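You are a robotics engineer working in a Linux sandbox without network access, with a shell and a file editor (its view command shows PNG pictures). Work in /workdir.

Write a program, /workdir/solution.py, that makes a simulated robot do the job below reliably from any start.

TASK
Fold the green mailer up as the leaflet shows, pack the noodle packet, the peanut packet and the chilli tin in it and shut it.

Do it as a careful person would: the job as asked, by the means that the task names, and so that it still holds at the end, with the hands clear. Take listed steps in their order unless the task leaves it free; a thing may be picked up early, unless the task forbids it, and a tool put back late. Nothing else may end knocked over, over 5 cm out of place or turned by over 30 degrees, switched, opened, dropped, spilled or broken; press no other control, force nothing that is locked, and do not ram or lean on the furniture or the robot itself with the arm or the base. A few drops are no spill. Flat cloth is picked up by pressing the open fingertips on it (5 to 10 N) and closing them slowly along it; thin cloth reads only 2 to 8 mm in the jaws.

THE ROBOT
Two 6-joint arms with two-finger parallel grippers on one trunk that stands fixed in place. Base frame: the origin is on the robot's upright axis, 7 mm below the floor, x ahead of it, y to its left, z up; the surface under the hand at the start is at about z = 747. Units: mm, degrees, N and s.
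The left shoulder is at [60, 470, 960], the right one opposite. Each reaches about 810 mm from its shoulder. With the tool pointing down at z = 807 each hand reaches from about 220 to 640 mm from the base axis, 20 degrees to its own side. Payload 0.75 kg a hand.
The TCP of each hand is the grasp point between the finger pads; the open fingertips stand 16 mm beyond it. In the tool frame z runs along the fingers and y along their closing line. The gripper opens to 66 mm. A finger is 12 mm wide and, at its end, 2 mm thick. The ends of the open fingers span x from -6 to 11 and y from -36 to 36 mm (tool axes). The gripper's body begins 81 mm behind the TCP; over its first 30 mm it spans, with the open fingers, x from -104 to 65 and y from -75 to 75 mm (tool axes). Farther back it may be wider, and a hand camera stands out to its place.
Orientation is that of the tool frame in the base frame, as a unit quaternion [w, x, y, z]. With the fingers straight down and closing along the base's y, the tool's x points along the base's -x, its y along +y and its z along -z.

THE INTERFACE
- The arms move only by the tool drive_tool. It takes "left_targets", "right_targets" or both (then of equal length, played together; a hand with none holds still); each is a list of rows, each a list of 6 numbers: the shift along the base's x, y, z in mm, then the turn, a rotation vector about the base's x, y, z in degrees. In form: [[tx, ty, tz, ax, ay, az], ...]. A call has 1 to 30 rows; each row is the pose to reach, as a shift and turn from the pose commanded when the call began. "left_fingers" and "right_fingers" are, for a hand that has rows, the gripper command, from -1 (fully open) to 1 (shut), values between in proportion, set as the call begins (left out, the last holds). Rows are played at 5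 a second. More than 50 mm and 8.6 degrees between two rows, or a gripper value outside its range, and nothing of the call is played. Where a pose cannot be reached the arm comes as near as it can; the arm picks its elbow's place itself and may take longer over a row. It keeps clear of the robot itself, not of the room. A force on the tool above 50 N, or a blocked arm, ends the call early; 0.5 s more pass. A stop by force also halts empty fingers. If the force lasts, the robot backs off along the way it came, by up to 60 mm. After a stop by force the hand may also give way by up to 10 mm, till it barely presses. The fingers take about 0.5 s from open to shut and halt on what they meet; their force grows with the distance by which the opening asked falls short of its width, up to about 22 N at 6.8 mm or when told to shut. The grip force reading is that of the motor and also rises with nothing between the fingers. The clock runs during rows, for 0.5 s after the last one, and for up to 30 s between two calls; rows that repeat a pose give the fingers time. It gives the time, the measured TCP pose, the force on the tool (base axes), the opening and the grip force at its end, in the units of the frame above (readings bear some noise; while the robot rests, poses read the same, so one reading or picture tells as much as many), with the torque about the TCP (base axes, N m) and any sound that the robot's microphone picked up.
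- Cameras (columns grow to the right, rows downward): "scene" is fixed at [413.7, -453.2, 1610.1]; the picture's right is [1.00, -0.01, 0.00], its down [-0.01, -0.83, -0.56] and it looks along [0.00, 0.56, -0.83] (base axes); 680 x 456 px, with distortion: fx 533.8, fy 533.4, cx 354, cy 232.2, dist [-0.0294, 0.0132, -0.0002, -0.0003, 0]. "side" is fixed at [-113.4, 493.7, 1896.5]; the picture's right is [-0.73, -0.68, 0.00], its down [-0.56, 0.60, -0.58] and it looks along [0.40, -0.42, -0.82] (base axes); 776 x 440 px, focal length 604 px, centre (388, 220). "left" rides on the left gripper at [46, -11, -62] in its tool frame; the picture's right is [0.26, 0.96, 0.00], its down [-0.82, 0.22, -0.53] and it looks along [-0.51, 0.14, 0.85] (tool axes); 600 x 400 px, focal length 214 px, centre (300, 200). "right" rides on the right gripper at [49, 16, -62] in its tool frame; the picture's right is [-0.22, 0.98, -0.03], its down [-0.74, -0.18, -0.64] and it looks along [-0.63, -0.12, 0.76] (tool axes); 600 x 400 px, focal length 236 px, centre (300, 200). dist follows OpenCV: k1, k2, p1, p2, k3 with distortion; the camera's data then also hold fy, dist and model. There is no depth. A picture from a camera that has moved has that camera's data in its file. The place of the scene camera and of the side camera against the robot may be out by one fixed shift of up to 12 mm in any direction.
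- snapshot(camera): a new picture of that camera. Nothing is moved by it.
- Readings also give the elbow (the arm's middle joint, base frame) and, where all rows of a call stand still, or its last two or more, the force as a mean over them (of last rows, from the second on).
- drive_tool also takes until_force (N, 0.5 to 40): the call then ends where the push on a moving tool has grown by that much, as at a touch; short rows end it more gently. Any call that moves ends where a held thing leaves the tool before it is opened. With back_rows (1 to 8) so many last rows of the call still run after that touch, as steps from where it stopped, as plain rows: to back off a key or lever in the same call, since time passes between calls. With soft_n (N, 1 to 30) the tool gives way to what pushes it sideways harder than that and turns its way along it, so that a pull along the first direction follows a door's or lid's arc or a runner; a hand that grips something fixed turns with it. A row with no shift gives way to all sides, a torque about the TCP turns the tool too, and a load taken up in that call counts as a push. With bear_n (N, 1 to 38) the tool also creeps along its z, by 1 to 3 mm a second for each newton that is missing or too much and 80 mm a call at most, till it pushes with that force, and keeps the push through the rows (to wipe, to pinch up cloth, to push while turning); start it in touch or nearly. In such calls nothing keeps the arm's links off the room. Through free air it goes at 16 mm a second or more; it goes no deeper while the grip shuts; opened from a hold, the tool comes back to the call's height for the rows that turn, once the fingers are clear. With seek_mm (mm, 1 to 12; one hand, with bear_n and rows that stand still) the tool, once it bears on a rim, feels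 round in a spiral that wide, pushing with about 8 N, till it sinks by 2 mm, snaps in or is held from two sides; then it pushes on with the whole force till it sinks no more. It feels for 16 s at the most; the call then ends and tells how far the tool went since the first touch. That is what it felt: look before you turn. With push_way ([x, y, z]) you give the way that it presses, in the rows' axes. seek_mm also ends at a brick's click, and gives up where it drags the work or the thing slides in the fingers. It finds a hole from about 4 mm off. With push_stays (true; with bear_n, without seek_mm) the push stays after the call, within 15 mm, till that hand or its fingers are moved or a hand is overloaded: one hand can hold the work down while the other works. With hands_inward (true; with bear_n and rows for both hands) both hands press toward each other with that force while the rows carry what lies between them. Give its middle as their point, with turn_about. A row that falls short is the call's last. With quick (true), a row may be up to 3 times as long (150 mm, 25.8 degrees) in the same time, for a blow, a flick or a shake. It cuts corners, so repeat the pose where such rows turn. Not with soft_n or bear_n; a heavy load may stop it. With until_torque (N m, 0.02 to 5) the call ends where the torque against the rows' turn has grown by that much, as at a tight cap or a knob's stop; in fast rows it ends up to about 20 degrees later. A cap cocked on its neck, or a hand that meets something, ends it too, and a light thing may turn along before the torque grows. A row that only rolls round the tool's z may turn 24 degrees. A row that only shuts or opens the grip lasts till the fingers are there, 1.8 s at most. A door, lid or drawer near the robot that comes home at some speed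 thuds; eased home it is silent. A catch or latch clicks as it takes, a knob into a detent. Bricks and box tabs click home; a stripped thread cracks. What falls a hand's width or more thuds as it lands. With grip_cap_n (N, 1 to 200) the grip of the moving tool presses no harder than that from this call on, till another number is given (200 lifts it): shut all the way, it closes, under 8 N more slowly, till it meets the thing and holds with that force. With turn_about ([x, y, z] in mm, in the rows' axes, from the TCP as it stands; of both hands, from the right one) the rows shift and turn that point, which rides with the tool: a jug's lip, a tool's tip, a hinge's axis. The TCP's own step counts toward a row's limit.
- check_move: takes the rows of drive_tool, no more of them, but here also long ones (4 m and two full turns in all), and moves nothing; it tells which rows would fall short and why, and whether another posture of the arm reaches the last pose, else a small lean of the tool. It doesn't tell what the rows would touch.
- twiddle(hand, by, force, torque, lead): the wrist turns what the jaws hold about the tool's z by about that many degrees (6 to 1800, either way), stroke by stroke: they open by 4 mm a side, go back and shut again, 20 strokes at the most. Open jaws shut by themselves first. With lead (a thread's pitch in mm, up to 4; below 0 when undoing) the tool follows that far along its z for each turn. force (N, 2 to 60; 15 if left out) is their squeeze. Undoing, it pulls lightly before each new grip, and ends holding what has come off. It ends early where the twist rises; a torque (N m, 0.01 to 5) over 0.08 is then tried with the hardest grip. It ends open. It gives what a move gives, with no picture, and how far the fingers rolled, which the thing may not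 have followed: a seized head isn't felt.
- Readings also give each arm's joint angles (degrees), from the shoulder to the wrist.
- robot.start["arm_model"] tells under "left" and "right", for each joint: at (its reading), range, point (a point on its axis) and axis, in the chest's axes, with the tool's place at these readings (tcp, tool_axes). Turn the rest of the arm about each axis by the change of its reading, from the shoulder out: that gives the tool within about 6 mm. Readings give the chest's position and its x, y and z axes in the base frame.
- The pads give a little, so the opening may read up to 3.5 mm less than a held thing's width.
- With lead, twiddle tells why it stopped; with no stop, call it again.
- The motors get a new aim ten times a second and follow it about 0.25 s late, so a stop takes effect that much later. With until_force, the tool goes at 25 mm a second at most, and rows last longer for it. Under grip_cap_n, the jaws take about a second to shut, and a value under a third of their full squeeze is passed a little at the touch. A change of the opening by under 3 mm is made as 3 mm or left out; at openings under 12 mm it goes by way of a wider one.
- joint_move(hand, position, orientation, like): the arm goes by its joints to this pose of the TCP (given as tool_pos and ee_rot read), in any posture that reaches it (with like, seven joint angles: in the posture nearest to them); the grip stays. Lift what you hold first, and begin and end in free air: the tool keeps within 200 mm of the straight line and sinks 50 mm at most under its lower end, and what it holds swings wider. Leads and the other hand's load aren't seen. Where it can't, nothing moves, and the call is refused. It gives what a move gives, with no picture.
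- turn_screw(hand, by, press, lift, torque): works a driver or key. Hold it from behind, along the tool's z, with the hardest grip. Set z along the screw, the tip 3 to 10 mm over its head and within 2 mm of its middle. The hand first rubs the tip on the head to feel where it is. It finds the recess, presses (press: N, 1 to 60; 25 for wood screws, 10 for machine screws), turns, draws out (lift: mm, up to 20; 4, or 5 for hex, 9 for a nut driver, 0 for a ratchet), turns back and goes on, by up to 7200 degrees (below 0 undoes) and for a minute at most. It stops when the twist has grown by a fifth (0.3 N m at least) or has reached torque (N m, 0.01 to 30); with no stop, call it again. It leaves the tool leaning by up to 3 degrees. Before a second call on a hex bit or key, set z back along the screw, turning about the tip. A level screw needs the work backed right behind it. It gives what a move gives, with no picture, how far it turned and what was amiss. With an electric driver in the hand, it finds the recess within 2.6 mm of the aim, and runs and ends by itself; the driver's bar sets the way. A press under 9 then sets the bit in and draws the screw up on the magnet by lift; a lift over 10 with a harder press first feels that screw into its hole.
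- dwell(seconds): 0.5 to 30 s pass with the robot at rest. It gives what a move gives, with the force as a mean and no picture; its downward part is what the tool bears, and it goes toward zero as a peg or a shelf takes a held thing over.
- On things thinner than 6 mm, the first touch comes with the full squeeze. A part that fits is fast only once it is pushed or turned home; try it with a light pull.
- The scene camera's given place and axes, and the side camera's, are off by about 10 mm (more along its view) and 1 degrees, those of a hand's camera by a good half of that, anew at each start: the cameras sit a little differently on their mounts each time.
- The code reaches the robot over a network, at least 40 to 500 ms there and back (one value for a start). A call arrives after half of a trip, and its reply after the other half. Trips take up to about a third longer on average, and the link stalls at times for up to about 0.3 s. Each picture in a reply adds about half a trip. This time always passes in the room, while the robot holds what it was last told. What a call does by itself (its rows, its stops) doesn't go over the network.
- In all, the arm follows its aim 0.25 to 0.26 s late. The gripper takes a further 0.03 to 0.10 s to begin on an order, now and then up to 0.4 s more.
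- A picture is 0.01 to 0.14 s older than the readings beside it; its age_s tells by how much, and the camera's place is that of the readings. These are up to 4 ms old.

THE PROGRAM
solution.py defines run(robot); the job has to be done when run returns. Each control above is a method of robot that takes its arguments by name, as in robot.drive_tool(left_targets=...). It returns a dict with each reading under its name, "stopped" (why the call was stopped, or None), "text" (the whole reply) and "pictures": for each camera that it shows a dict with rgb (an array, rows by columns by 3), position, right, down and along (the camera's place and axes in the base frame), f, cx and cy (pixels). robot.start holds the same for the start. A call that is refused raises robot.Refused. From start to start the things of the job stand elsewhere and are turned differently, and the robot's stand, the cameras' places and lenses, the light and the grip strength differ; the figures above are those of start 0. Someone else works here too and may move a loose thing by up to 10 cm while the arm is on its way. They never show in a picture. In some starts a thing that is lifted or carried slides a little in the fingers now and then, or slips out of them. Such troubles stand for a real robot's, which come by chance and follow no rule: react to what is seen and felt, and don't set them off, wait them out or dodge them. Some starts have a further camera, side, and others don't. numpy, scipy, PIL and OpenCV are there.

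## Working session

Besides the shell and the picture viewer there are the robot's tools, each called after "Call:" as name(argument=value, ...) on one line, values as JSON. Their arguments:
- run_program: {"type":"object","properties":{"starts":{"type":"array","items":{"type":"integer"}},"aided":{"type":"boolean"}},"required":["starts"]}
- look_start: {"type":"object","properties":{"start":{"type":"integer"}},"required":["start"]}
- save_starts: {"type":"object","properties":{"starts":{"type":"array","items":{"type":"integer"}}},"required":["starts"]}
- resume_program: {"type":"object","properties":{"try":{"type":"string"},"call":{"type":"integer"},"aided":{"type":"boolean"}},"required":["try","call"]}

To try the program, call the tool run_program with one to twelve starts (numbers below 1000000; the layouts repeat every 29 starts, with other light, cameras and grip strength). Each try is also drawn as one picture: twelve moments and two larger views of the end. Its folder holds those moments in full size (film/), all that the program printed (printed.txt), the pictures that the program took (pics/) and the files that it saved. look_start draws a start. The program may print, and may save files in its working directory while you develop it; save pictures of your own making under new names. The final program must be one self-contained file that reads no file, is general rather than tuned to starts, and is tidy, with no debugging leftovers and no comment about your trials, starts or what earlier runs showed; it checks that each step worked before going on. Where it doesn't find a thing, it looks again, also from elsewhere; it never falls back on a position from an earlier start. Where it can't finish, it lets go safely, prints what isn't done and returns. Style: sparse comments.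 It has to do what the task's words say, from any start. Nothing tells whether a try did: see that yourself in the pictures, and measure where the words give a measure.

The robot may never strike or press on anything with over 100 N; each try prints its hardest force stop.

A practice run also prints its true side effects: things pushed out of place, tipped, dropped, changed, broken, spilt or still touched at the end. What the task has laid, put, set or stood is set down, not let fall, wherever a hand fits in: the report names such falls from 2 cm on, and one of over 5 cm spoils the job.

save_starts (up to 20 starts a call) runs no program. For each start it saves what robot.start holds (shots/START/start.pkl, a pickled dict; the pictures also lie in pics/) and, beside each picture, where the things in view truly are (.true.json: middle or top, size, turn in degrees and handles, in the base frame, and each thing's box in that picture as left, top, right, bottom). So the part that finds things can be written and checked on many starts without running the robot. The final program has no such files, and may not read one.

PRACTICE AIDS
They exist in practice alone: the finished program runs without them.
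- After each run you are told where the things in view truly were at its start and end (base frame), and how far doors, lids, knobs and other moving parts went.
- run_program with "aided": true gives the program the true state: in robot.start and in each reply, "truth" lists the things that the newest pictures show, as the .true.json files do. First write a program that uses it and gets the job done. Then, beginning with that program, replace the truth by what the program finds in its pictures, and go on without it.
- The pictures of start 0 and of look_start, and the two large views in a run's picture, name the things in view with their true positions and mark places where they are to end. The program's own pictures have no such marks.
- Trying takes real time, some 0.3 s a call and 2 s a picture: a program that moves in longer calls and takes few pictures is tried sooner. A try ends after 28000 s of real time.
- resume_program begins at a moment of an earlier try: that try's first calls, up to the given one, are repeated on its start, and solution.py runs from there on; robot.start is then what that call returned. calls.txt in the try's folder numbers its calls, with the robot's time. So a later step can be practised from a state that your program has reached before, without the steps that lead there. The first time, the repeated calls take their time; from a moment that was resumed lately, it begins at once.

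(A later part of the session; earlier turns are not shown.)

```bash
cd /workdir; cat src/4_moves.py; cat src/5_cell.py
```

```text
# ---------------------------------------------------------------- hand movements, in the mailer's frame

# Poses, the jaws' opening and force limit, the longest step, and the opening below which the card has slipped off.
Move = namedtuple("Move", "poses width cap step least", defaults=(None, None, 30, 0))


def crease_moment(angle, rest=0):
    """What a wall resists with; near flat, its ears bear on the side panels too."""
    return 5.07 * np.clip(angle - rest, 0, 0.38 * angle + 9) + 19 * max(0, angle - 140)


def press_down(u, v, R, width):
    return [Move([touch((u, v, 5.5 + up), R) for up in (25, 12, 3, 3, 0)], width)]


def pinch_wall(side):
    s = SIGN[side]
    R = rot(V, -44) @ ori(-90 * s, 0, 90 * s)
    return [Move([touch((-35, 100 * s, 105), R), touch((-35, 90 * s, 85), R), touch((2, 90 * s, 45), R)], 30),
            Move([touch((2, 90 * s, 45), R)] * 4, 0)]


def pinch_lid(angle):
    def jaws(v):
        R = rot(V, 90 - angle)
        return touch(HALF_U * U + R @ [0, v, 105], R @ ori(90, 72, 0))
    return [Move([jaws(-165), jaws(-165), jaws(-70)], 44), Move([jaws(-70)] * 5, 0, 12, least=0.8)]


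def free_edge(name, u, v, roll):
    """Poses with the outer fingertip against the cut edge of a panel, by the panel's angle."""
    _, pivot, way, _ = PANELS[name]

    def edge(angle, inward=0, down=0, out=2, up=0, tilt=7):
        point = pivot + rot(np.cross(way, Z), angle) @ ((u, v, 0) - pivot) + out * way + up * Z
        return touch(point, ori(atan2(-way[1], -way[0]), tilt, roll), 33 * np.sign(roll), -inward * way - down * Z)
    return edge


def prise(edge, force, lift):
    """Sets a fingertip on the table, closes it softly against the edge and lifts that by friction."""
    return [
        Move([edge(0, out=4, up=up) for up in (40, 15, 8, 2.5)] + [edge(0, 0, down, 4) for down in (1, 3)], 66),
        Move([edge(0, 3, down) for down in (3, 2, 1, 1, 3, 6, 13, 22, 22, 22, 22, 22, 13, 5, 3, 2, 1)]
             + [edge(angle, 3) for angle in (0, 1, 2, 3, 3)], 22, 2),
        Move([edge(3, out=4)] * 3 + [edge(0, 0, down, 4) for down in (0, 1, 3)], 66),
        Move([edge(0, 3, down) for down in (3, 2, 1, 1, 3, 6, 6)], 22, 2, least=30),
        Move([edge(0, force + 1, down) for down in (4, 3, 2, 1)]
             + [edge(angle, force + 1) for angle in (0, 1, 2, 4)] + lift, 22, force, least=26)]


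def fork(angle, r, v, rest=None, force=(0, 0, 0), up=0):
    """The lower finger lies under the lid or the back wall, r from the wall's crease."""
    wall = rot(-V, angle)
    point = HALF_U * U + wall @ [r, v, up - np.interp(angle, (0, 8, 85, 150), (0.3, 8, 4, 7))]
    R = ori(*(np.interp(angle, (10, 85, 115, 135, 155), k)
              for k in ((82, 95, 97, 98, 99), (60, 68, 68, 62, 48), (-90, -15, 12, 17, 20))))
    if rest is not None:
        force = wall[:, 2] * crease_moment(angle, rest) / r
    return touch(point, R, -33, force)


def fork_lid(now, top):
    """Swings lid and back wall up; while they lie flat, the way under them leads through a prised-up wing."""
    def on_arc(angle, rest):
        return fork(angle, *(np.interp(angle, (0, 90, 135), k) for k in ((90, 80, 57), (-76, -68, -54))), rest)

    if now < 12:
        now, edge = 0, free_edge("right wing", 187, -136.1, -90)
        entry = prise(edge, 2, [edge(a, 3, up=min(0.6 * a, 12)) for a in (*range(6, 34, 3), 33, 33, 33)]) + [
            Move([edge(28, up=6), edge(14, out=12, up=3)], 66),
            Move([fork(0, 100, -150, up=8), fork(0, 100, -146, force=(0, 0, -2))], step=12),
            Move([fork(0, 95, -120, force=(0, 0, -2)), fork(0, 90, -76, force=(0, 2, -1))], step=5)]
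    else:
        entry = [Move([fork(now - 4, 86, -170), fork(now - 4, 86, -73)], 66, step=20)]
    rest = 0.6 * (top - 16)
    return entry + [
        Move([on_arc(a, now) for a in [*np.arange(now + 6, top - 14, 6.5), *np.repeat((top - 12, top - 5, top), (3, 3, 14))]]),
        Move([on_arc(a, rest) for a in np.linspace(top - 8, rest - 5, 9)] + [fork(rest - 5, 82, -170)])]


def raise_front(now):
    edge = free_edge("front", -119.4, 30, 90)

    def rim(angle):
        R = ori(0, np.interp(angle, (36, 60, 78), (17.4, 19, 16)), 90)
        depth = np.interp(angle, (36, 50, 60, 70), (0, 4, 10, 17))
        return touch(rot(V, angle) @ [-WALL, 30, -1.6] - HALF_U * U + depth * R[:, 2], R, 31, 5 * U)

    def face(angle, share=1.0, up=0, r=45):
        wall, R = rot(V, angle), ori(0, np.interp(angle, (75, 140), (16, 24)), 90)
        return touch(wall @ [-r, 30, -2] - HALF_U * U + up * Z, R, 17, wall[:, 2] * share * crease_moment(angle) / r)

    lift = [edge(a, 5, tilt=7 + 0.4 * max(0, a - 10)) for a in (6, 8, 10, 12, 15, 18, 21, 24, 28, 32, 36)]
    if now < 20:
        now, entry = 66, prise(edge, 4, lift) + [Move([rim(a) for a in np.linspace(40, 64, 6)])]
    else:
        entry = [Move([face(now - 16, 0, up, np.interp(now, (20, 70), (72, 45))) for up in (50, 50, 0)], 34)]
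    return entry + [
        Move([face(a) for a in [*np.arange(now + 8, 147, 6.5)] + [150] * 16], 34),
        Move([face(a, a / 80 - 1) for a in np.linspace(144, 80, 9)] + [face(76, 0), face(76, 0, 50)])]


def fold_ear(side, end, wall, now, top=140):
    """Sweeps an ear inward; `end` is 1 at the back wall and -1 at the front wall."""
    s = SIGN[side]

    def ear(angle):
        inward, lean = 38 * sin(angle) - 5 * cos(angle), wall + np.interp(angle, (20, 110), (0, 6))
        azimuth, roll = (np.interp(angle, (30, 100), k) for k in (((92, 68), (-8, 0)) if end > 0 else ((94, 90), (8, 12))))
        return touch((end * (HALF_U + 14 * cos(lean) - inward * sin(lean)), s * (90 + 38 * cos(angle) + 5 * sin(angle)),
                      max(9, 14 * sin(lean) + inward * cos(lean))), ori(-s * azimuth, 47, s * roll))

    def beside(pose):
        return touch((pose.p[0], 165 * s, pose.p[2] + 10), pose.R)

    now = min(now, -12 if end > 0 else -24)
    first = ear(now - 15)
    behind = touch(first.p + 14 * end * U, first.R)
    near = beside(behind) if end > 0 else touch(behind.p + 70 * Z, first.R)
    return [Move([near, behind, first], 0, step=22),
            Move([ear(a) for a in [*np.arange(now, top, 10)] + [top] * 12]),
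            Move([ear(a) for a in range(top - 15, 40, -15)] + [beside(ear(45))])]


def nip_ear(side, end, wall, _):
    """Pinches an ear flat against its wall, so that it comes to rest square, and sets that wall upright."""
    def jaws(v, inward, angle=np.clip(wall, 72, 88)):
        R = rot(V, (90 - angle) * end)
        return touch(end * HALF_U * U + R @ [-end * inward, SIGN[side] * v, 45], R @ ori(-90 * SIGN[side], 72, 0))
    return [Move([jaws(150, 6), jaws(74, 6)], 40, step=15),
            Move([jaws(74, k) for k in (5, 4, 3, 2, 2, 2, 2, 2)] + [jaws(74, 2, 88)] * 3, 0, 14, least=2.5),
            Move([jaws(74, 5, 86), jaws(74, 9, 84), jaws(150, 9, 84)], 48)]


def pinch_ears():
    """Pinches the ends of both right ears and pulls them down, which keeps the front and back walls upright."""
    def jaws(z):
        return touch((9, -90, z), side_hand("right", -2, 28))
    return [Move([jaws(85), jaws(25), jaws(14)], 36), Move([jaws(14)] * 6 + [jaws(10), jaws(5)], 0, least=0.8)]


def side_hand(side, tilt, lean):
    return rot(V, -lean) @ ori(-90 * SIGN[side], tilt, 90 * SIGN[side])


def tip_up(side, grip):
    """Poses in which a hand that pinches its side of the mailer tips the other side off the table."""
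    edge = SIGN[side] * HALF_V * V
    return [touch(edge + R @ (grip.p - edge), R @ grip.R, 0, -14 * Z) for R in rot(-SIGN[side] * U, np.linspace(0, 15, 6))]


def inner_wall(outer, bend, r, out):
    """(v, z) of a point outside the inner wall, which is bent by `bend` against the outer one."""
    return sum(length * np.array([cos(a), sin(a)]) for length, a in (
        (HALF_V, 0), (WALL, outer), (6.9, outer + bend / 2), (r, outer + bend), (out, outer + bend - 90)))


def roll_over(side, bends, lean, r=42, down=0):
    """One finger backs the outer wall while the other leads the inner wall round."""
    poses = []
    for bend in bends + bends[-1:] * 2:
        v, z = inner_wall(90, bend, r, 1.6)
        width, tilt = min(66, np.hypot(94.9 - v, z + r - WALL)), min(52, atan2(z + r - WALL, 94.9 - v))
        poses.append(touch((0, SIGN[side] * v, z), side_hand(side, tilt, lean), -SIGN[side] * width / 2, -down * Z))
    return Move(poses, width, step=12)


def behind_side(side, width, *stages):
    return Move([touch(np.r_[0, inner_wall(outer, bend, r, 2.5) * [SIGN[side], 1]], side_hand(side, tilt, 15),
                       -SIGN[side] * width / 2) for outer, bend, r, tilt in stages], width, step=15)


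def under_side(side):
    return [behind_side(side, 0, (35, 0, 125, 35), (15, 0, 90, 48)), behind_side(side, 0, (20, 0, 48, 50))]


def raise_side(side):
    return [behind_side(side, 30, (28, 8, 42, 50), (55, 14, 42, 52)),
            behind_side(side, 66, (65, 16, 42, 52), (80, 20, 42, 52), (90, 25, 42, 52)), roll_over(side, [45, 65, 80], 15)]


def raise_bent_side(side):
    last = roll_over(side, [65, 80], 15)
    p, R, _ = last.poses[0]
    return [Move([touch(p + (0, SIGN[side] * v, z), R) for v, z in ((85, 30), (85, 30), (60, 0))], 66, step=15), last]


def astride(side, down=0, tilt=-2, z=27):
    return touch((-3, 90.5 * SIGN[side], z), side_hand(side, tilt, 24), 0, -down * Z)


def finish_roll(side):
    return [roll_over(side, [100], 20), roll_over(side, [115], 26),
            *[roll_over(side, [bend], 27, 41, 2) for bend in (135, 150, 163)]]


def squeeze_side(side):
    """Pinches the rolled wall and draws it up a little, so that its foot rides over the floor."""
    return [Move([astride(side, z=20)] * 2, 23), Move([astride(side, z=z) for z in (20, 20, 20, 23, 26, 29, 29, 29)], 0)]


def seat_tabs(side):
    """Presses the pinched wall down, tilted so that the inner fingertip bears."""
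    return [Move([astride(side, down, -7) for down in downs])
            for downs in (np.repeat((4, 8, 12, 16), 3), [20] * 6, [25] * 6, [30] * 6)]


def press_top(side):
    over = astride(side, z=86)
    return [Move([astride(side)] * 3 + [over], 26), Move([over] * 3, 0),
            Move([astride(side, z=70)] + [astride(side, down, z=66) for down in (0, 4, 8, 12, 16, 16, 16, 8, 0)] + [over], step=8),
            Move([over] * 3, 26)]


def regrip(side):
    return [Move([astride(side)] * 3, 26, step=15), Move([astride(side)] * 4, 0)]


def nip_wing(side):
    """Sweeps a wing of the upright lid inward and pinches it flat against the lid."""
    s = SIGN[side]

    def jaws(v, inward, z=129, azimuth=0):
        return touch((HALF_U + 2.2 - inward, s * v, z), ori(-s * (90 + azimuth), 75, 0))

    def wing(angle):
        inward = 41 * sin(angle) - 5 * cos(angle) + np.interp(angle, (0, 30, 60, 95), (0, 12, 10, 0))
        return jaws(82 + 41 * cos(angle) + 5 * sin(angle), inward, 122, np.interp(angle, (0, 50), (12, 0)))

    return [Move([jaws(165, -25, 122, 12)] * 2 + [wing(a) for a in (-25, *range(-10, 121, 10), 125, 125, 125)], 0, step=15),
            Move([wing(100), wing(70), jaws(130, 34), jaws(130, 10)], step=15),
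            Move([jaws(130, 10)] * 2 + [jaws(55, 10)], 40, step=12),
            Move([jaws(55, k) for k in (8, 6, 4, 2, 2, 2, 2, 2, 2, 2)], 0),
            Move([jaws(55, 6), jaws(55, 12), jaws(140, 12)], 44)]


def on_tuck(lid, tuck, point):
    """A point given from the tuck's crease (outward, left, toward its end), and the tuck's axes."""
    R = rot(-V, lid + tuck)
    return [HALF_U, 0, WALL] + rot(-V, lid) @ Z * LID + R @ point, R


def fold_tuck(now, top):
    def jaws(angle, v=-52, d=40):
        point, R = on_tuck(min(4, angle / 10) - 1, angle, [0, v, d])
        return touch(point, R @ ori(90, 72, -180))
    rest = 0.61 * (top - 15)
    return [Move([jaws(now, -130, 45), jaws(now)], 40), Move([jaws(now)] * 3, 0),
            Move([jaws(a) for a in [*np.arange(now, top, 7)] + [top] * 4 + [*np.arange(top - 7, rest, -7)]]),
            Move([jaws(rest), jaws(rest), jaws(rest, -150, 60)], 30)]


def shut_lid(tuck):
    """The front finger holds the tuck bent in while the rear one swings the lid down."""
    def front(lid, angle, gap=0, width=58):
        return touch(on_tuck(lid, angle, [1.6 + gap, 0, 39])[0], rot(V, 16) @ ori(90, 18, 0), width / 2)

    def rear(lid, tilt=None, down=0):
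        R = rot(-V, lid - 28 if tilt is None else tilt) @ ori(90, np.interp(lid, (12, 50), (18, 0)), 0)
        return touch([HALF_U, 0, WALL] + rot(-V, lid) @ [1.6, 0, 75], R, -21, -down * Z)

    return [Move([front(0, tuck, 35), front(0, tuck, 15)], 58),
            Move([front(*k) for k in ((0, tuck), (5, 76), (10, 92), (12, 105), (12, 114))], step=10),
            Move([front(12, 115, width=42)] * 3, 42),
            Move([rear(a) for a in (20, 30, 40, 50, 58, 68)], step=10),
            Move([rear(70, 25), rear(76, 10), rear(84, 0)], step=8),
            Move([rear(90, 0, down) for down in (0, 4, 8, 12, 12, 12)], step=6),
            Move([rear(84, -15), touch((-50, 0, 160), ori(90, 0, 0))], step=15)]


HOLD_BASE = press_down(-19, 66, ori(-79, 38, 0), 60)
HOLD_ASIDE = press_down(-20, 146, ori(-86, 40, 0), 62)
HOLD_OUTER = press_down(18, 114, ori(-86, 40, 0), 40)
HOLD_EARS = pinch_ears()


class Fold(namedtuple("Fold", "name side moves grip expected least")):
    """A crease, the hand and moves that fold it, the other hand's hold, and the angles it should and must keep."""

    def tasks(self, mailer):
        return [(self.side, self.moves(mailer))] + [(OTHER[self.side], self.grip)] * bool(self.grip)


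WALLS = [Fold("back", "right", lambda m: fork_lid(m["back"], 90), HOLD_BASE, 44, 34),
         Fold("back", "right", lambda m: fork_lid(m["back"], 155), HOLD_ASIDE, 80, 70),
         Fold("front", "right", lambda m: raise_front(m["front"]), HOLD_OUTER, 85, 72)]
EARS = [Fold(f"{side} {wall} ear", side, lambda m, f=moves, s=side, w=wall, e=end: f(s, e, m[w], m[f"{s} {w} ear"]), grip, *angles)
        for side, grip in (("right", HOLD_OUTER), ("left", HOLD_EARS))
        for moves, *angles in ((fold_ear, 72, 45), (nip_ear, 90, 78)) for wall, end in (("back", 1), ("front", -1))]
WINGS = {side: Fold(side + " wing", side, lambda m, s=side: nip_wing(s), None, 90, 65) for side in SIGN}
TUCK = Fold("tuck", "right", lambda m: fold_tuck(m["tuck"], 116), None, 59, 40)
# ---------------------------------------------------------------- looking and getting about

def key_poses(moves):
    """A few poses that stand for the moves, as arrays."""
    kept = moves[0].poses[:1]
    for move in moves:
        for pose in move.poses:
            if norm(pose.p - kept[-1].p) + 2 * norm(logm(pose.R.T @ kept[-1].R)) > (4 if pose is move.poses[-1] else 24):
                kept += between(kept[-1], pose, 60, 16)
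    return Pose(np.array([pose.p for pose in kept]), np.array([pose.R for pose in kept]))


class Cell(Body):
    """The robot with what it has seen on the table."""

    def __init__(self, robot):
        super().__init__(robot)
        self.cameras = {name: Camera(self.arms.get(name)) for name in robot.start["pictures"]}
        self.first = {name: View(self.cameras[name], data) for name, data in robot.start["pictures"].items()}
        self.fixed = [name for name in self.cameras if name not in self.arms]
        self.mailer = None
        self.table = None
        self.blocks = {"platform": PLATFORM, "mast": MAST}
        self.margin = 45
        self.rng = np.random.default_rng(0)

    def snapshot(self, name):
        return self.robot.snapshot(camera=name)["pictures"][name]

    def view(self, name):
        view = View(self.cameras[name], self.snapshot(name))
        for arm in self.arms.values():
            if arm.side != name:
                view.hide(*arm.balls(arm.q))
        return view

    def gauge(self, side):
        """A function of postures that gives the arm's balls and their gaps to table, other arm, card and things."""
        arm, other, card = self.arms[side], self.arms[OTHER[side]], self.mailer.cloud()
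        raised, (others, sizes) = cKDTree(card[card[:, 2] > self.mailer["z"] + 6]), other.balls(other.q)

        def gaps(q, width=None):
            middles, radii = arm.balls(q, width)
            distances = [np.minimum(middles[..., 2] - self.mailer["z"] - CLUTTER, -SPACE.distance(middles)),
                         (cdist(middles.reshape(-1, 3), others) - sizes).min(1).reshape(middles.shape[:-1]),
                         raised.query(middles, distance_upper_bound=120)[0].clip(0, 120) - CARD]
            return middles, np.stack(distances + [b.distance(middles) for b in self.blocks.values()], -1) - radii[:, None]
        return gaps

    def waypoint(self, arm, ends):
        """A random posture: one of the ends drawn back, or a scattered mix of both."""
        if self.rng.random() < 0.4:
            q = ends[self.rng.integers(2)]
            p, R, _ = arm.tip_at(q)
            away = self.rng.random(3) ** 2 @ [250 * Z, -120 * R[:, 2], 150 * SIGN[arm.side] * Y]
            q = min(arm.postures(p + away, R), key=lambda near: norm(near - q))
        else:
            shares = self.rng.uniform(-0.5, 1.5, 2).clip(0, 1).repeat(3)
            q = ends[0] + shares * (ends[1] - ends[0]) + self.rng.normal(size=6) * self.rng.uniform(3, 35)
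        q = q.clip(arm.chain.low + 8, arm.chain.high - 8)
        x, y, z = arm.chain.fk(q)[0]
        return q if 120 < x < 720 and abs(y) < 580 and z < 1200 and q[2] < 160 else self.waypoint(arm, ends)

    def route(self, side, goal, direct=True):
        """Postures that lead to the goal clear of everything; near either end its own gaps are enough."""
        arm, gaps = self.arms[side], self.gauge(side)
        ends = [gaps(q) for q in (arm.q, goal)]

        def advance(a, b):
            q = np.linspace(a, b, int(np.abs(b - a) @ [0.5, 0.5, 0.4, 0.2, 0.2, 0.1]) + 3)
            middles, gap = gaps(q)
            need = np.min([g - 4 + 0.2 * norm(middles - m)[..., None] for m, g in ends], 0)
            free = (gap >= np.minimum(need, self.margin)).all((1, 2))
            return b if free.all() else q[int(0.7 * free.argmin())]

        def shortened(path):
            if len(path) == 1:
                return []
            k = next(k for k in range(len(path) - 1, 0, -1) if k == 1 or advance(path[0], path[k]) is path[k])
            return [path[k]] + shortened(path[k:])

        if direct and advance(arm.q, goal) is goal:
            return [goal]
        trees, found = ([[arm.q]], [[goal]]), []
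        for i in range(600):
            target, paths = self.waypoint(arm, (arm.q, goal)), {}
            for k in (i % 2, 1 - i % 2):
                paths[k] = min(trees[k], key=lambda path: norm(path[-1] - target))
                reached, target = target, advance(paths[k][-1], target)
                if norm(target - paths[k][-1]) > 3:
                    trees[k].append(paths[k] + [target])
            if reached is target:
                path = paths[0] + [target] + paths[1][::-1]
                found.append(shortened(path) if direct else path[1:2] + shortened(path[1:]))
            if found and i > 40:
                return min(found, key=lambda path: np.sum(norm(np.diff([arm.q] + path, axis=0)) + 40))
        raise Stuck(f"the {side} arm has no free way")

    def travel(self, side, goal, tries=3):
        arm = self.arms[side]
        try:
            stops = self.route(side, goal, tries == 3)
            while stops:
                tips = arm.chain.fk(np.linspace(arm.q_aim, stops[0], 9))[0]
                if norm(tips - np.linspace(tips[0], tips[-1], 9)).max() > 130 or tips[:, 2].min() < tips[::8, 2].min() - 25:
                    stops.insert(0, (arm.q_aim + stops[0]) / 2)
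                else:
                    self.swing(side, stops.pop(0))
        except Stuck:
            if tries == 1:
                raise
            self.travel(side, goal, tries - 1)

    def park(self, side):
        q = self.arms[side].postures(np.array([340, 440 * SIGN[side], 960]), ori(0, 0, 0))
        q = q[np.abs(q[:, 3]).argmin()]
        if norm(q - self.arms[side].q) > 5:
            self.travel(side, q)

    def viewpoints(self, side, target, heights, slant, count=900):
        """Free postures in which a hand's camera has the target in the part of its picture beside the fingers."""
        arm, view = self.arms[side], self.first[side]
        tip = arm.tip_at(view.q)
        at = target + np.c_[self.rng.uniform(-slant, slant, (count, 2)), np.ones(count)] * self.rng.uniform(*heights, (count, 1))
        along = unit(target - at)
        right = unit(np.cross(self.rng.normal(size=(count, 3)), along))
        R = np.stack([right, np.cross(along, right), along], 2) @ rot(X, -14) @ view.R.T @ tip.R
        q, room = arm.ease((at + R @ tip.R.T @ (tip.p - view.p))[:, None], R[:, None])
        q = q[(room > 12) & (R[:, 2, 2] < -0.35), 0]
        middles, gaps = self.gauge(side)(q)
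        p, R = arm.chain.fk(q)[:2]
        lens = (p + R @ arm.lens)[:, None]
        behind_arm = np.sum(unit(middles[:, -9:] - lens) * unit(target - lens), 2).max(1) > cos(55)
        return q[(gaps.min((1, 2)) > self.margin) & ~behind_arm]

    def telling_postures(self, side, count):
        """The postures whose pictures of the blank tell most about an arm's joint offsets."""
        arm, view = self.arms[side], self.first[side]
        middle = self.mailer.to_base(touch((50, 20 * SIGN[side], 0), np.eye(3))).p
        postures = self.viewpoints(side, middle, (140, 300), 0.8)
        p, R, points, axes = arm.chain.fk(postures + arm.offset)
        lens, own = (p + R @ arm.lens)[:, None], np.swapaxes(R, 1, 2)
        blank = np.broadcast_to(self.mailer.twists()[:4], (len(p), 4, 6))
        T = np.concatenate([twist(axes, points), slide(own), twist(own, lens), blank], 1)
        blur = (norm(lens - middle)[..., None] / 220) ** 1.5
        J = np.concatenate([T[..., :3] / 0.003, (T[..., 3:] + np.cross(T[..., :3], lens)) / blur], 2)
        gains, known, chosen = J @ np.swapaxes(J, 1, 2), np.diag(np.r_[view.camera.spread, 9, 9, 9, 2] ** -2.0), []
        for _ in range(min(count, len(p))):
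            worth = np.linalg.slogdet(known + gains)[1]
            worth[chosen] = -np.inf
            chosen.append(worth.argmax())
            known = known + gains[chosen[-1]]
        return list(postures[chosen])

    def first_sight(self, views):
        """Finds the blank, the leaflet and the board, and corrects the cameras roughly."""
        fixed = [view for view in views if not view.camera.arm]
        self.mailer = find_blank(fixed, TABLE) or find_blank(views, TABLE) or self.mailer
        if not self.mailer:
            raise Stuck("the mailer is not in sight")
        frames = self.mailer.frames()
        for view in views:
            def cover(offset):
                view.camera.fix[:6] = offset
                view.place()
                return view.cover(*frames)
            if view.camera.arm:
                cover(climb(cover, view.camera.fix[:6].copy(), [0, 0, 0, 4, 4, 4], 3))
        self.adjust(views, (20, 12, 8, 5, 3, 3))

    def adjust(self, views, reaches):
        spread = np.r_[30, 30, 8, 5, np.zeros(len(STATE) - 4)]
        agree = fit(views, self.mailer, spread, reaches, self.cameras.values())[0]
        wide = [view for view in views if view.p[2] > self.mailer["z"] + 300]
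        for name, find in (("leaflet", find_leaflet), ("board", find_board)):
            block = find(wide, self.mailer["z"] - CARD / 2)
            if block:
                self.blocks[name] = block
        return agree

    def calibrate(self):
        """Learns the errors of arms and cameras from pictures of the flat blank."""
        views = list(self.first.values())
        self.first_sight(views)
        self.park("left")
        for _ in range(3):
            for side in ("right", "left"):
                arm, postures = self.arms[side], self.telling_postures(side, 8)
                while postures:
                    postures.sort(key=lambda q: norm(q - arm.q))
                    self.travel(side, postures.pop(0))
                    views.append(self.view(side))
                self.park(side)
            before = self.mailer.cloud()
            last = self.look()
            if norm(self.mailer.cloud() - before).max() < 4:
                break
            views = last
        if np.median(self.adjust(views + last, (30, 20, 12, 8, 5, 3, 3))) < 60 or not {"leaflet", "board"} <= set(self.blocks):
            raise Stuck("the cameras do not show the table well enough")
        self.survey()

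    def survey(self):
        """Notes how near the table surely comes, from the board on it and the blank, which may jut over its edge."""
        board, y = self.blocks["board"], np.arange(-900, 901, 30)
        corners = oblong(*2 * board.half[:2]) @ board.R[:2, :2].T + board.middle[:2]
        lying = np.vstack([self.mailer.cloud()[:, :2] + (30, 0), corners - (10, 0)])
        self.table = y, (lying[:, :1] + 0.1 * np.abs(lying[:, 1:] - y)).min(0)
        self.margin = 22

    def overhang(self, points):
        return np.interp(points[..., 1], *self.table) - points[..., 0]

    def step_back(self, side):
        """Takes a hand to where it sees the mailer well and hides little of it."""
        arm, middle = self.arms[side], self.mailer.state[:3] + 50 * Z
        postures = self.viewpoints(side, middle, (220, 320), 1.1)
        balls, cost = arm.balls(postures)[0] - middle, norm(postures - arm.q)
        for name in self.fixed:
            cost += 2 * (220 - norm(np.cross(balls, unit(self.first[name].p - middle))).min(1)).clip(0)
        self.travel(side, postures[cost.argmin()]) if len(postures) else self.park(side)

    def look(self, *creases):
        """Finds the mailer again, and measures the named creases and the walls that still spring."""
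        high = [side for side, arm in self.arms.items() if arm.pose().p[2] > self.mailer["z"] + 150]
        views = [self.view(name) for name in self.fixed + high]
        seen, share, doubt = locate(views, self.mailer, creases)
        if doubt > 1 or share < 0.75:
            views += [self.view(side) for side in SIGN if side not in high]
            seen, share, _ = locate(views, self.mailer, creases)
        for enough in (0.72, 0.62, 0.55):
            if share < enough:
                seen, share = max((seen, share), locate(views, self.mailer, creases, self.rng)[:2], key=lambda k: k[1])
        if share < 0.5:
            raise Stuck("the mailer does not look as it should")
        self.mailer.state[:] = seen.state
        return views
```

```bash
cd /workdir; cat src/6_job.py; cat tools/build.py; ls dev tools
```

```text
# ---------------------------------------------------------------- the job

ROOM = 14


def apart(a, b):
    return norm((a - b) * [1, 1, 0, 2.5])


def placed(points, places):
    return points @ rot(Z, -places[..., 3]) + places[..., None, :3]


class Job(Cell):
    """One hand always holds the mailer while the other folds."""

    holder = None
    force = 0
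    push = np.zeros(6)

    def act(self, side, move):
        """Plays one move, while a hand that presses the blank down leans against its push."""
        arm, other = self.arms[side], self.arms[OTHER[side]]
        poses, hold = [arm.aim()], other.aim()
        for pose in move.poses:
            pose = self.mailer.to_base(pose)
            poses += between(poses[-1], pose, min(move.step, 12 / max(0.1, unit(poses[-1].p - pose.p)[2])), 7)
        paths = {side: arm.follow(poses[1:])}
        if self.holder == other.side and other.width > 25:
            shares = [(-0.5 * pose.push[:3] * [1, 1, 0], pose.p - hold.p) for pose in poses[1:]]
            paths[other.side] = [(other.q_aim, self.push + np.r_[f, np.cross(lever, f) * Z]) for f, lever in shares]
        self.play(paths, {} if move.width is None else {side: move.width}, move.cap)
        if arm.width < move.least:
            raise Stuck("the fingers lost their hold")
        if norm(arm.pose().p - poses[-1].p) > 25:
            raise Stuck(f"the {side} hand was held off its way")

    def approach(self, side, moves):
        """Goes to where the moves begin, with the wrist in the posture that suits them all."""
        arm = self.arms[side]
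        q, room = arm.ease(*self.mailer.to_base(key_poses(moves))[:2])
        self.travel(side, q[np.argmax(np.minimum(room, 15) - norm(q[:, 0] - arm.q) / 100), 0])

    def perform(self, side, moves, later=()):
        self.approach(side, [*moves, *later])
        if not self.holder or not self.arms[self.holder].push.any():
            self.renew_hold()
            self.look()
        self.play_all(side, moves)

    def renew_hold(self):
        if self.holder:
            self.bear(self.holder, self.force)

    def grip(self, side):
        """Where a hand is on the mailer, turned as it was told to."""
        return self.mailer.from_base(Pose(self.arms[side].pose().p, self.arms[side].aim().R))

    def shift(self, side, ways, width=None, down=0):
        """Moves a hand from where it is, without turning it."""
        p, R, _ = self.grip(side)
        self.act(side, Move([touch(p + way, R, 0, -k * Z) for way, k in zip(ways, np.resize(down, len(ways)))], width))

    def bear(self, side, force):
        self.shift(side, np.zeros((4, 3)), down=np.linspace(-self.arms[side].push[2], force, 5)[1:])

    def let_go(self, side):
        arm = self.arms[side]
        self.bear(side, 0)
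        if arm.width < 25:
            out = -62 * self.mailer.from_base(arm.pose()).R[:, 2]
            self.shift(side, [0 * Z, 0 * Z, out + 8 * Z, out + 25 * Z + 40 * SIGN[side] * V], 28)
        else:
            self.shift(side, [25 * Z])
        if self.holder == side:
            self.holder = None

    def hold(self, side, moves, force):
        """Takes hold of the mailer, and only then frees the other hand."""
        def miss():
            return norm((self.grip(side).p - moves[-1].poses[-1].p) * [1, 1, 2])

        if moves and (self.holder != side or miss() > 10):
            if self.holder == side:
                self.let_go(side)
            self.perform(side, moves)
        elif self.holder == side and self.force == force:
            return
        self.bear(side, force)
        if self.holder == OTHER[side]:
            self.let_go(self.holder)
        self.holder, self.force, self.push = side, force, self.arms[side].push
        self.look()
        if moves and miss() > 14:
            raise Stuck(f"the {side} hand has no good hold")

    def strain(self, places, side, keys, width):
        """By place of the mailer, how much a hand lacks of room to its limits, to things and to the table's edge."""
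        arm = self.arms[side]
        q, room = arm.ease(placed(keys.p, places), rot(Z, places[..., 3:]) @ keys.R)
        middles, radii = arm.balls(q[0], width)
        distances = [block.distance(middles) for block in self.blocks.values()]
        distances.append(PLATFORM.distance(arm.balls(q[0] - arm.offset, width)[0]))  # as the robot itself reckons
        gaps = [room.max(0)] + [(distance - radii).min((-1, -2)) for distance in distances]
        over = np.where(middles[..., 2] < self.mailer["z"] + 10, self.overhang(middles), 0).max((-1, -2))
        return np.sum(np.clip([*(ROOM - np.array(gaps)), over], 0, None) ** 4, 0)

    def card_gap(self, places):
        edges = placed(self.mailer.local().cloud()[-len(EDGE_POINT) // 2::2], places)
        return np.min([block.distance(edges).min(-1) for block in self.blocks.values()], 0)

    def hardship(self, places, tasks):
        over = self.overhang(placed(PANELS["base"].outline, places)).max(-1)
        own = np.sum(np.clip([over, 1.5 * (10 - self.card_gap(places))], 0, None) ** 4, 0)
        return np.sqrt(own + sum(self.strain(places, *task) for task in tasks)) / 10

    def best_place(self, tasks, later):
        """The place for the mailer that leaves the hands most room."""
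        now = self.mailer.state[:4]

        def cost(places):
            total = self.hardship(places, tasks) + apart(places, now) / 150
            if self.pinched():
                p, R, _ = self.grip(self.holder)
                way = np.linspace(now, places, 5)[1:]
                total += np.sqrt(self.strain(way, self.holder, Pose(p[None], R[None]), 9)).mean(0) / 20
                total += (5 - self.card_gap(way).min(0)).clip(0)
            return total + sum(np.minimum(self.strain(places, *task) ** 0.25, 30) for task in later) / 6

        return breed(cost, now, [80, 80, 0, 30], self.rng)

    def pushes(self):
        """Ways of a fingertip against the free edges that lie on the table, and where they take the mailer."""
        local = self.mailer.local()
        (R, t), card = local.frames(), local.cloud()
        points, tree = turned(R[EDGE_PANEL], EDGE_POINT) + t[EDGE_PANEL], cKDTree(card * [1, 1, 0.3])
        free = (points[:, 2] < 1) & (tree.query(points + 16 * EDGE_OUT)[0] > 14)
        for along in (-16, 16):
            free &= tree.query(points + along * EDGE_ALONG - 3 * EDGE_OUT)[0] < 6.5
        points, inward = points[free][::2], -EDGE_OUT[free][::2]
        middle = card.mean(0) * [1, 1, 0]
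        spin = np.cross(points - middle, inward) / np.mean(norm(card[card[:, 2] < 1] - middle) ** 2)
        pace = 4 / norm(inward + np.cross(spin, points - middle))[:, None]
        places = [np.tile(self.mailer.state[:4], (len(points), 1))]
        for _ in range(30):
            shift = turned(rot(Z, places[-1][:, 3]), inward - np.cross(spin, middle))
            places.append(places[-1] + np.c_[shift, np.degrees(spin[:, 2])] * pace)
        return points, inward, np.stack(places, 1)

    def nudge(self, place):
        """Pushes the mailer toward a place with the shut fingertips; False if no push brings it nearer."""
        points, inward, places = self.pushes()
        gaps = self.card_gap(places)
        cost = apart(places, place) + 3 * np.maximum.accumulate((np.minimum(gaps[:, :1], 6) - gaps).clip(0), 1)
        gauges = {side: self.gauge(side) for side in SIGN}
        for i, k in zip(*np.unravel_index(np.argsort(cost, None), cost.shape)):
            if cost[i, k] > cost[i, 0] * 0.95 - 1:
                return False
            stage, gap, up = np.array([(0, 15, 70), (0, 15, 0), *[(n, 4, 0) for n in (*range(0, k, 4), k, k)],
                                       (k, 15, 3), (k, 15, 70)]).T
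            turns = rot(Z, places[i, stage, 3])
            way = turned(turns, points[i] - np.outer(gap, inward[i]) + np.outer(up, Z)) + places[i, stage, :3]
            for side in sorted(SIGN, key=lambda s: -SIGN[s] * (points[i, 1] - 60)):
                outward = atan2(*(way[0] - self.arms[side].chain.shoulder)[1::-1]) - self.mailer["yaw"]
                R = np.array([turns @ ori(outward, *angles) for angles in product((0, -20, 20, 36, -36), (0, 90, -90))])
                q, room = self.arms[side].ease(way, R)
                for wrist, n in np.argwhere(room > 6):
                    digs = self.arms[side].digs(q[wrist, n, 1], turns[0] @ inward[i])
                    if digs > 0.6:
                        continue
                    gap = gauges[side](q[wrist, n], 0)[1]
                    if gap[..., 3:].min() > 4 and gap[:3, :, 2].min() > 10 and self.overhang(way).max() < 0:
                        if gap[..., 1].min() < 100 or self.arms[OTHER[side]].pose().p[2] < place[2] + 150:
                            self.park(OTHER[side])
                        self.travel(side, q[wrist, n, 0])
                        forces = (1.5 * turns @ inward[i] - (3 - 1.5 * digs) * Z) * (up == 0)[:, None]
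                        poses = [self.mailer.from_base(touch(*pose, 0, f)) for *pose, f in zip(way, R[n], forces)]
                        self.act(side, Move(poses[:1] * 3 + poses, 0, step=18))
                        self.mailer.state[:4] = places[i, k]
                        return True

    def carry(self, place):
        """Slides the mailer to a place by the wall that a hand pinches."""
        side, now = self.holder, self.mailer.state[:4]
        grip = touch(*self.grip(side)[:2], 0, -Z)
        way = [Mailer(k).to_base(grip) for k in (now, *np.linspace(now, place, int(apart(place, now) / 14) + 2))]
        self.act(side, Move([self.mailer.from_base(pose) for pose in way]))
        self.mailer.state[:4] = place
        self.renew_hold()

    def pinched(self):
        return self.holder and self.arms[self.holder].width < 25

    def make_room(self, *tasks, later=()):
        """Moves the mailer to where the hands can do the tasks, and if possible the later ones too."""
        tasks, later = ([(side, key_poses(moves), moves[0].width) for side, moves in part] for part in (tasks, later))
        now = self.mailer.state[:4]
        if self.hardship(now, tasks) < 4:
            return
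        handle = pinch_lid(self.mailer["back"])
        if not self.pinched() and self.mailer["back"] > 35 and self.strain(now, "right", key_poses(handle), 44) < 12 ** 4:
            if self.hardship(now, tasks) < self.hardship(self.best_place(tasks, later), tasks) + 3:
                return
            self.hold("right", handle, 1)
        place = self.best_place(tasks, later)
        for count in range(12):
            if self.hardship(now, tasks) < self.hardship(place, tasks) + 3 + count / 2 or apart(now, place) < 5:
                return
            if self.pinched():
                self.carry(place)
            else:
                if self.holder:
                    self.let_go(self.holder)
                if not self.nudge(place):
                    return
            self.look()

    def back_off(self, side):
        """Frees a hand after a mishap, and renews the other's hold."""
        self.shift(side, [-45 * self.grip(side).R[:, 2] + 10 * Z], 66)
        self.renew_hold()

    def crease(self, fold, later=()):
        """Repeats a fold till its crease stays folded."""
        name, side, moves, grip, expected, least = fold
        for _ in range(4):
            try:
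                if grip is HOLD_EARS and self.holder != "right":
                    self.make_room(("right", grip))
                    self.hold("right", grip, 22)
                self.make_room(*fold.tasks(self.mailer), later=later)
                if grip:
                    self.hold(OTHER[side], grip, 27 if side == "right" else 22)
                self.perform(side, moves(self.mailer))
                self.mailer[name] = expected
            except Stuck as mishap:
                print(f"folding the {name}: {mishap}")
                self.back_off(side)
            self.step_back(side)
            self.look(name)
            if self.mailer[name] >= least:
                return
        raise Stuck(f"the {name} does not stay folded")

    def creases(self, folds, ahead=()):
        for i, fold in enumerate(folds):
            mailer, later = Mailer(self.mailer.state), []
            for before, coming in zip([*folds, *ahead][i:i + 3], [*folds, *ahead][i + 1:]):
                mailer[before.name] = before.expected
                later += coming.tasks(mailer)
            self.crease(fold, later)

    def play_all(self, side, moves):
        for move in moves:
            self.act(side, move)

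    def scoop(self, side, later):
        """Gets a finger under a flat side while the holding hand tips the mailer."""
        beside, under = under_side(side)
        self.perform(side, [beside], later)
        tipped = tip_up(self.holder, self.grip(self.holder))
        self.act(self.holder, Move(tipped))
        try:
            self.act(side, under)
        finally:
            self.act(self.holder, Move(tipped[::-1]))
            self.renew_hold()
        self.mailer[side + " outer"] = 28
        self.look(side + " outer")
        if self.mailer[side + " outer"] < 12:
            raise Stuck("the side does not lie on the finger")

    def roll_side(self, side):
        """Rolls a side wall over the ears and pinches it shut."""
        mailer, other = self.mailer, OTHER[side]
        bent = mailer[side + " top"] + mailer[side + " inner"] > 50
        roll = (raise_bent_side if bent else raise_side)(side) + finish_roll(side)
        if side == "left":
            self.hold(other, HOLD_EARS, 22)
        self.make_room((side, under_side(side) + roll + seat_tabs(side)), (other, [Move(tip_up(other, self.grip(other)), 9)]))
        if bent:
            self.perform(side, roll, seat_tabs(side))
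        else:
            self.scoop(side, roll + seat_tabs(side))
            self.play_all(side, roll)
        for _ in range(3):
            if self.arms[side].width > 12:
                self.play_all(side, squeeze_side(side))
        if self.arms[side].width > 12:
            raise Stuck("the wall does not close")
        mailer.fold(side, {"outer": 90, "top": 81, "inner": 99, "back ear": 90, "front ear": 90})
        mailer["back"] = mailer["front"] = 86

    def seat(self, side):
        for move in seat_tabs(side):
            if self.clicks < 2:
                self.act(side, move)
        self.bear(side, 0)
        self.shift(side, [0 * Z] * 2, 26)
        self.look()
        if self.clicks < 2:
            self.play_all(side, press_top(side))
        if self.clicks < 2:
            raise Stuck("the tabs did not click")
        self.play_all(side, regrip(side))

    def lock(self, side):
        self.clicks = 0
        for attempt in range(3):
            try:
                self.roll_side(side)
                self.seat(side)
                return self.hold(side, None, 12)
            except Stuck as mishap:
                print(f"locking the {side} side: {mishap}")
                self.back_off(side)
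                self.mailer.fold(side, {"outer": 55, "top": 50, "inner": 40})
                self.step_back(side)
                self.look(side + " outer", side + " top", side + " inner")
        raise Stuck(f"the {side} side does not lock")

    def pack(self):
        pass

    def fold_flaps(self):
        self.force = 20
        self.bear("right", 20)
        self.crease(WINGS["left"], [("left", pinch_wall("left"))])
        self.make_room(("left", pinch_wall("left")))
        self.hold("left", pinch_wall("left"), 16)
        self.creases([TUCK, WINGS["right"]])

    def shut(self):
        self.make_room(("right", shut_lid(59)))
        self.let_go("left")
        self.park("left")
        self.perform("right", shut_lid(self.mailer["tuck"]))
        self.mailer["lid"] = self.mailer["tuck"] = 90
        self.park("right")
        self.look("lid")

    def steps(self):
        return [("finding the things", self.calibrate),
                ("raising the back wall", lambda: self.creases(WALLS[:2], WALLS[2:] + EARS)),
                ("raising the front wall", lambda: self.creases(WALLS[2:], EARS)),
                ("folding the ears in", lambda: self.creases(EARS)),
                ("locking the left side", lambda: self.lock("left")),
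                ("locking the right side", lambda: self.lock("right")),
                ("packing the goods", self.pack),
                ("folding the lid's flaps", self.fold_flaps),
                ("shutting the lid", self.shut)]


def run(robot):
    job = Job(robot)
    steps = job.steps()
    try:
        while steps:
            steps[0][1]()
            steps.pop(0)
    except Stuck as reason:
        print(f"Stopped: {reason}. Not done: {', '.join(name for name, _ in steps)}.")
import glob,sys
parts=[open(f).read().rstrip('\n') for f in sorted(glob.glob('/workdir/src/[0-9]*.py'))]
code='\n\n\n'.join(parts)+'\n'
open('/workdir/dev/prog.py','w').write(code)
if len(sys.argv)>1:
    tail='' if sys.argv[1]=='final' else '\n\n'+'\n'.join(sys.argv[2:])+'\n'+open('/workdir/dev/tail.py').read()
    open('/workdir/solution.py','w').write(code+tail)
dev:
__pycache__
exp.py
fold.py
geo.py
kin.py
lab.py
lib0.py
motion.py
prog.py
shut_ok.py
steps.py
t.py
tail.py
vis.py

tools:
build.py
bundle0.py
calib1.py
calib2.py
call.py
dry.py
ed.py
first.py
grip.py
layouts.py
leaf0.py
log.py
lookbench.py
looks.py
map.py
mock.py
montage.py
rect.py
sag.py
series.py
spot.py
st.py
stiff.py
stiff2.py
sweep.py
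tab.py
tops.py
views.py
zoom.py
```

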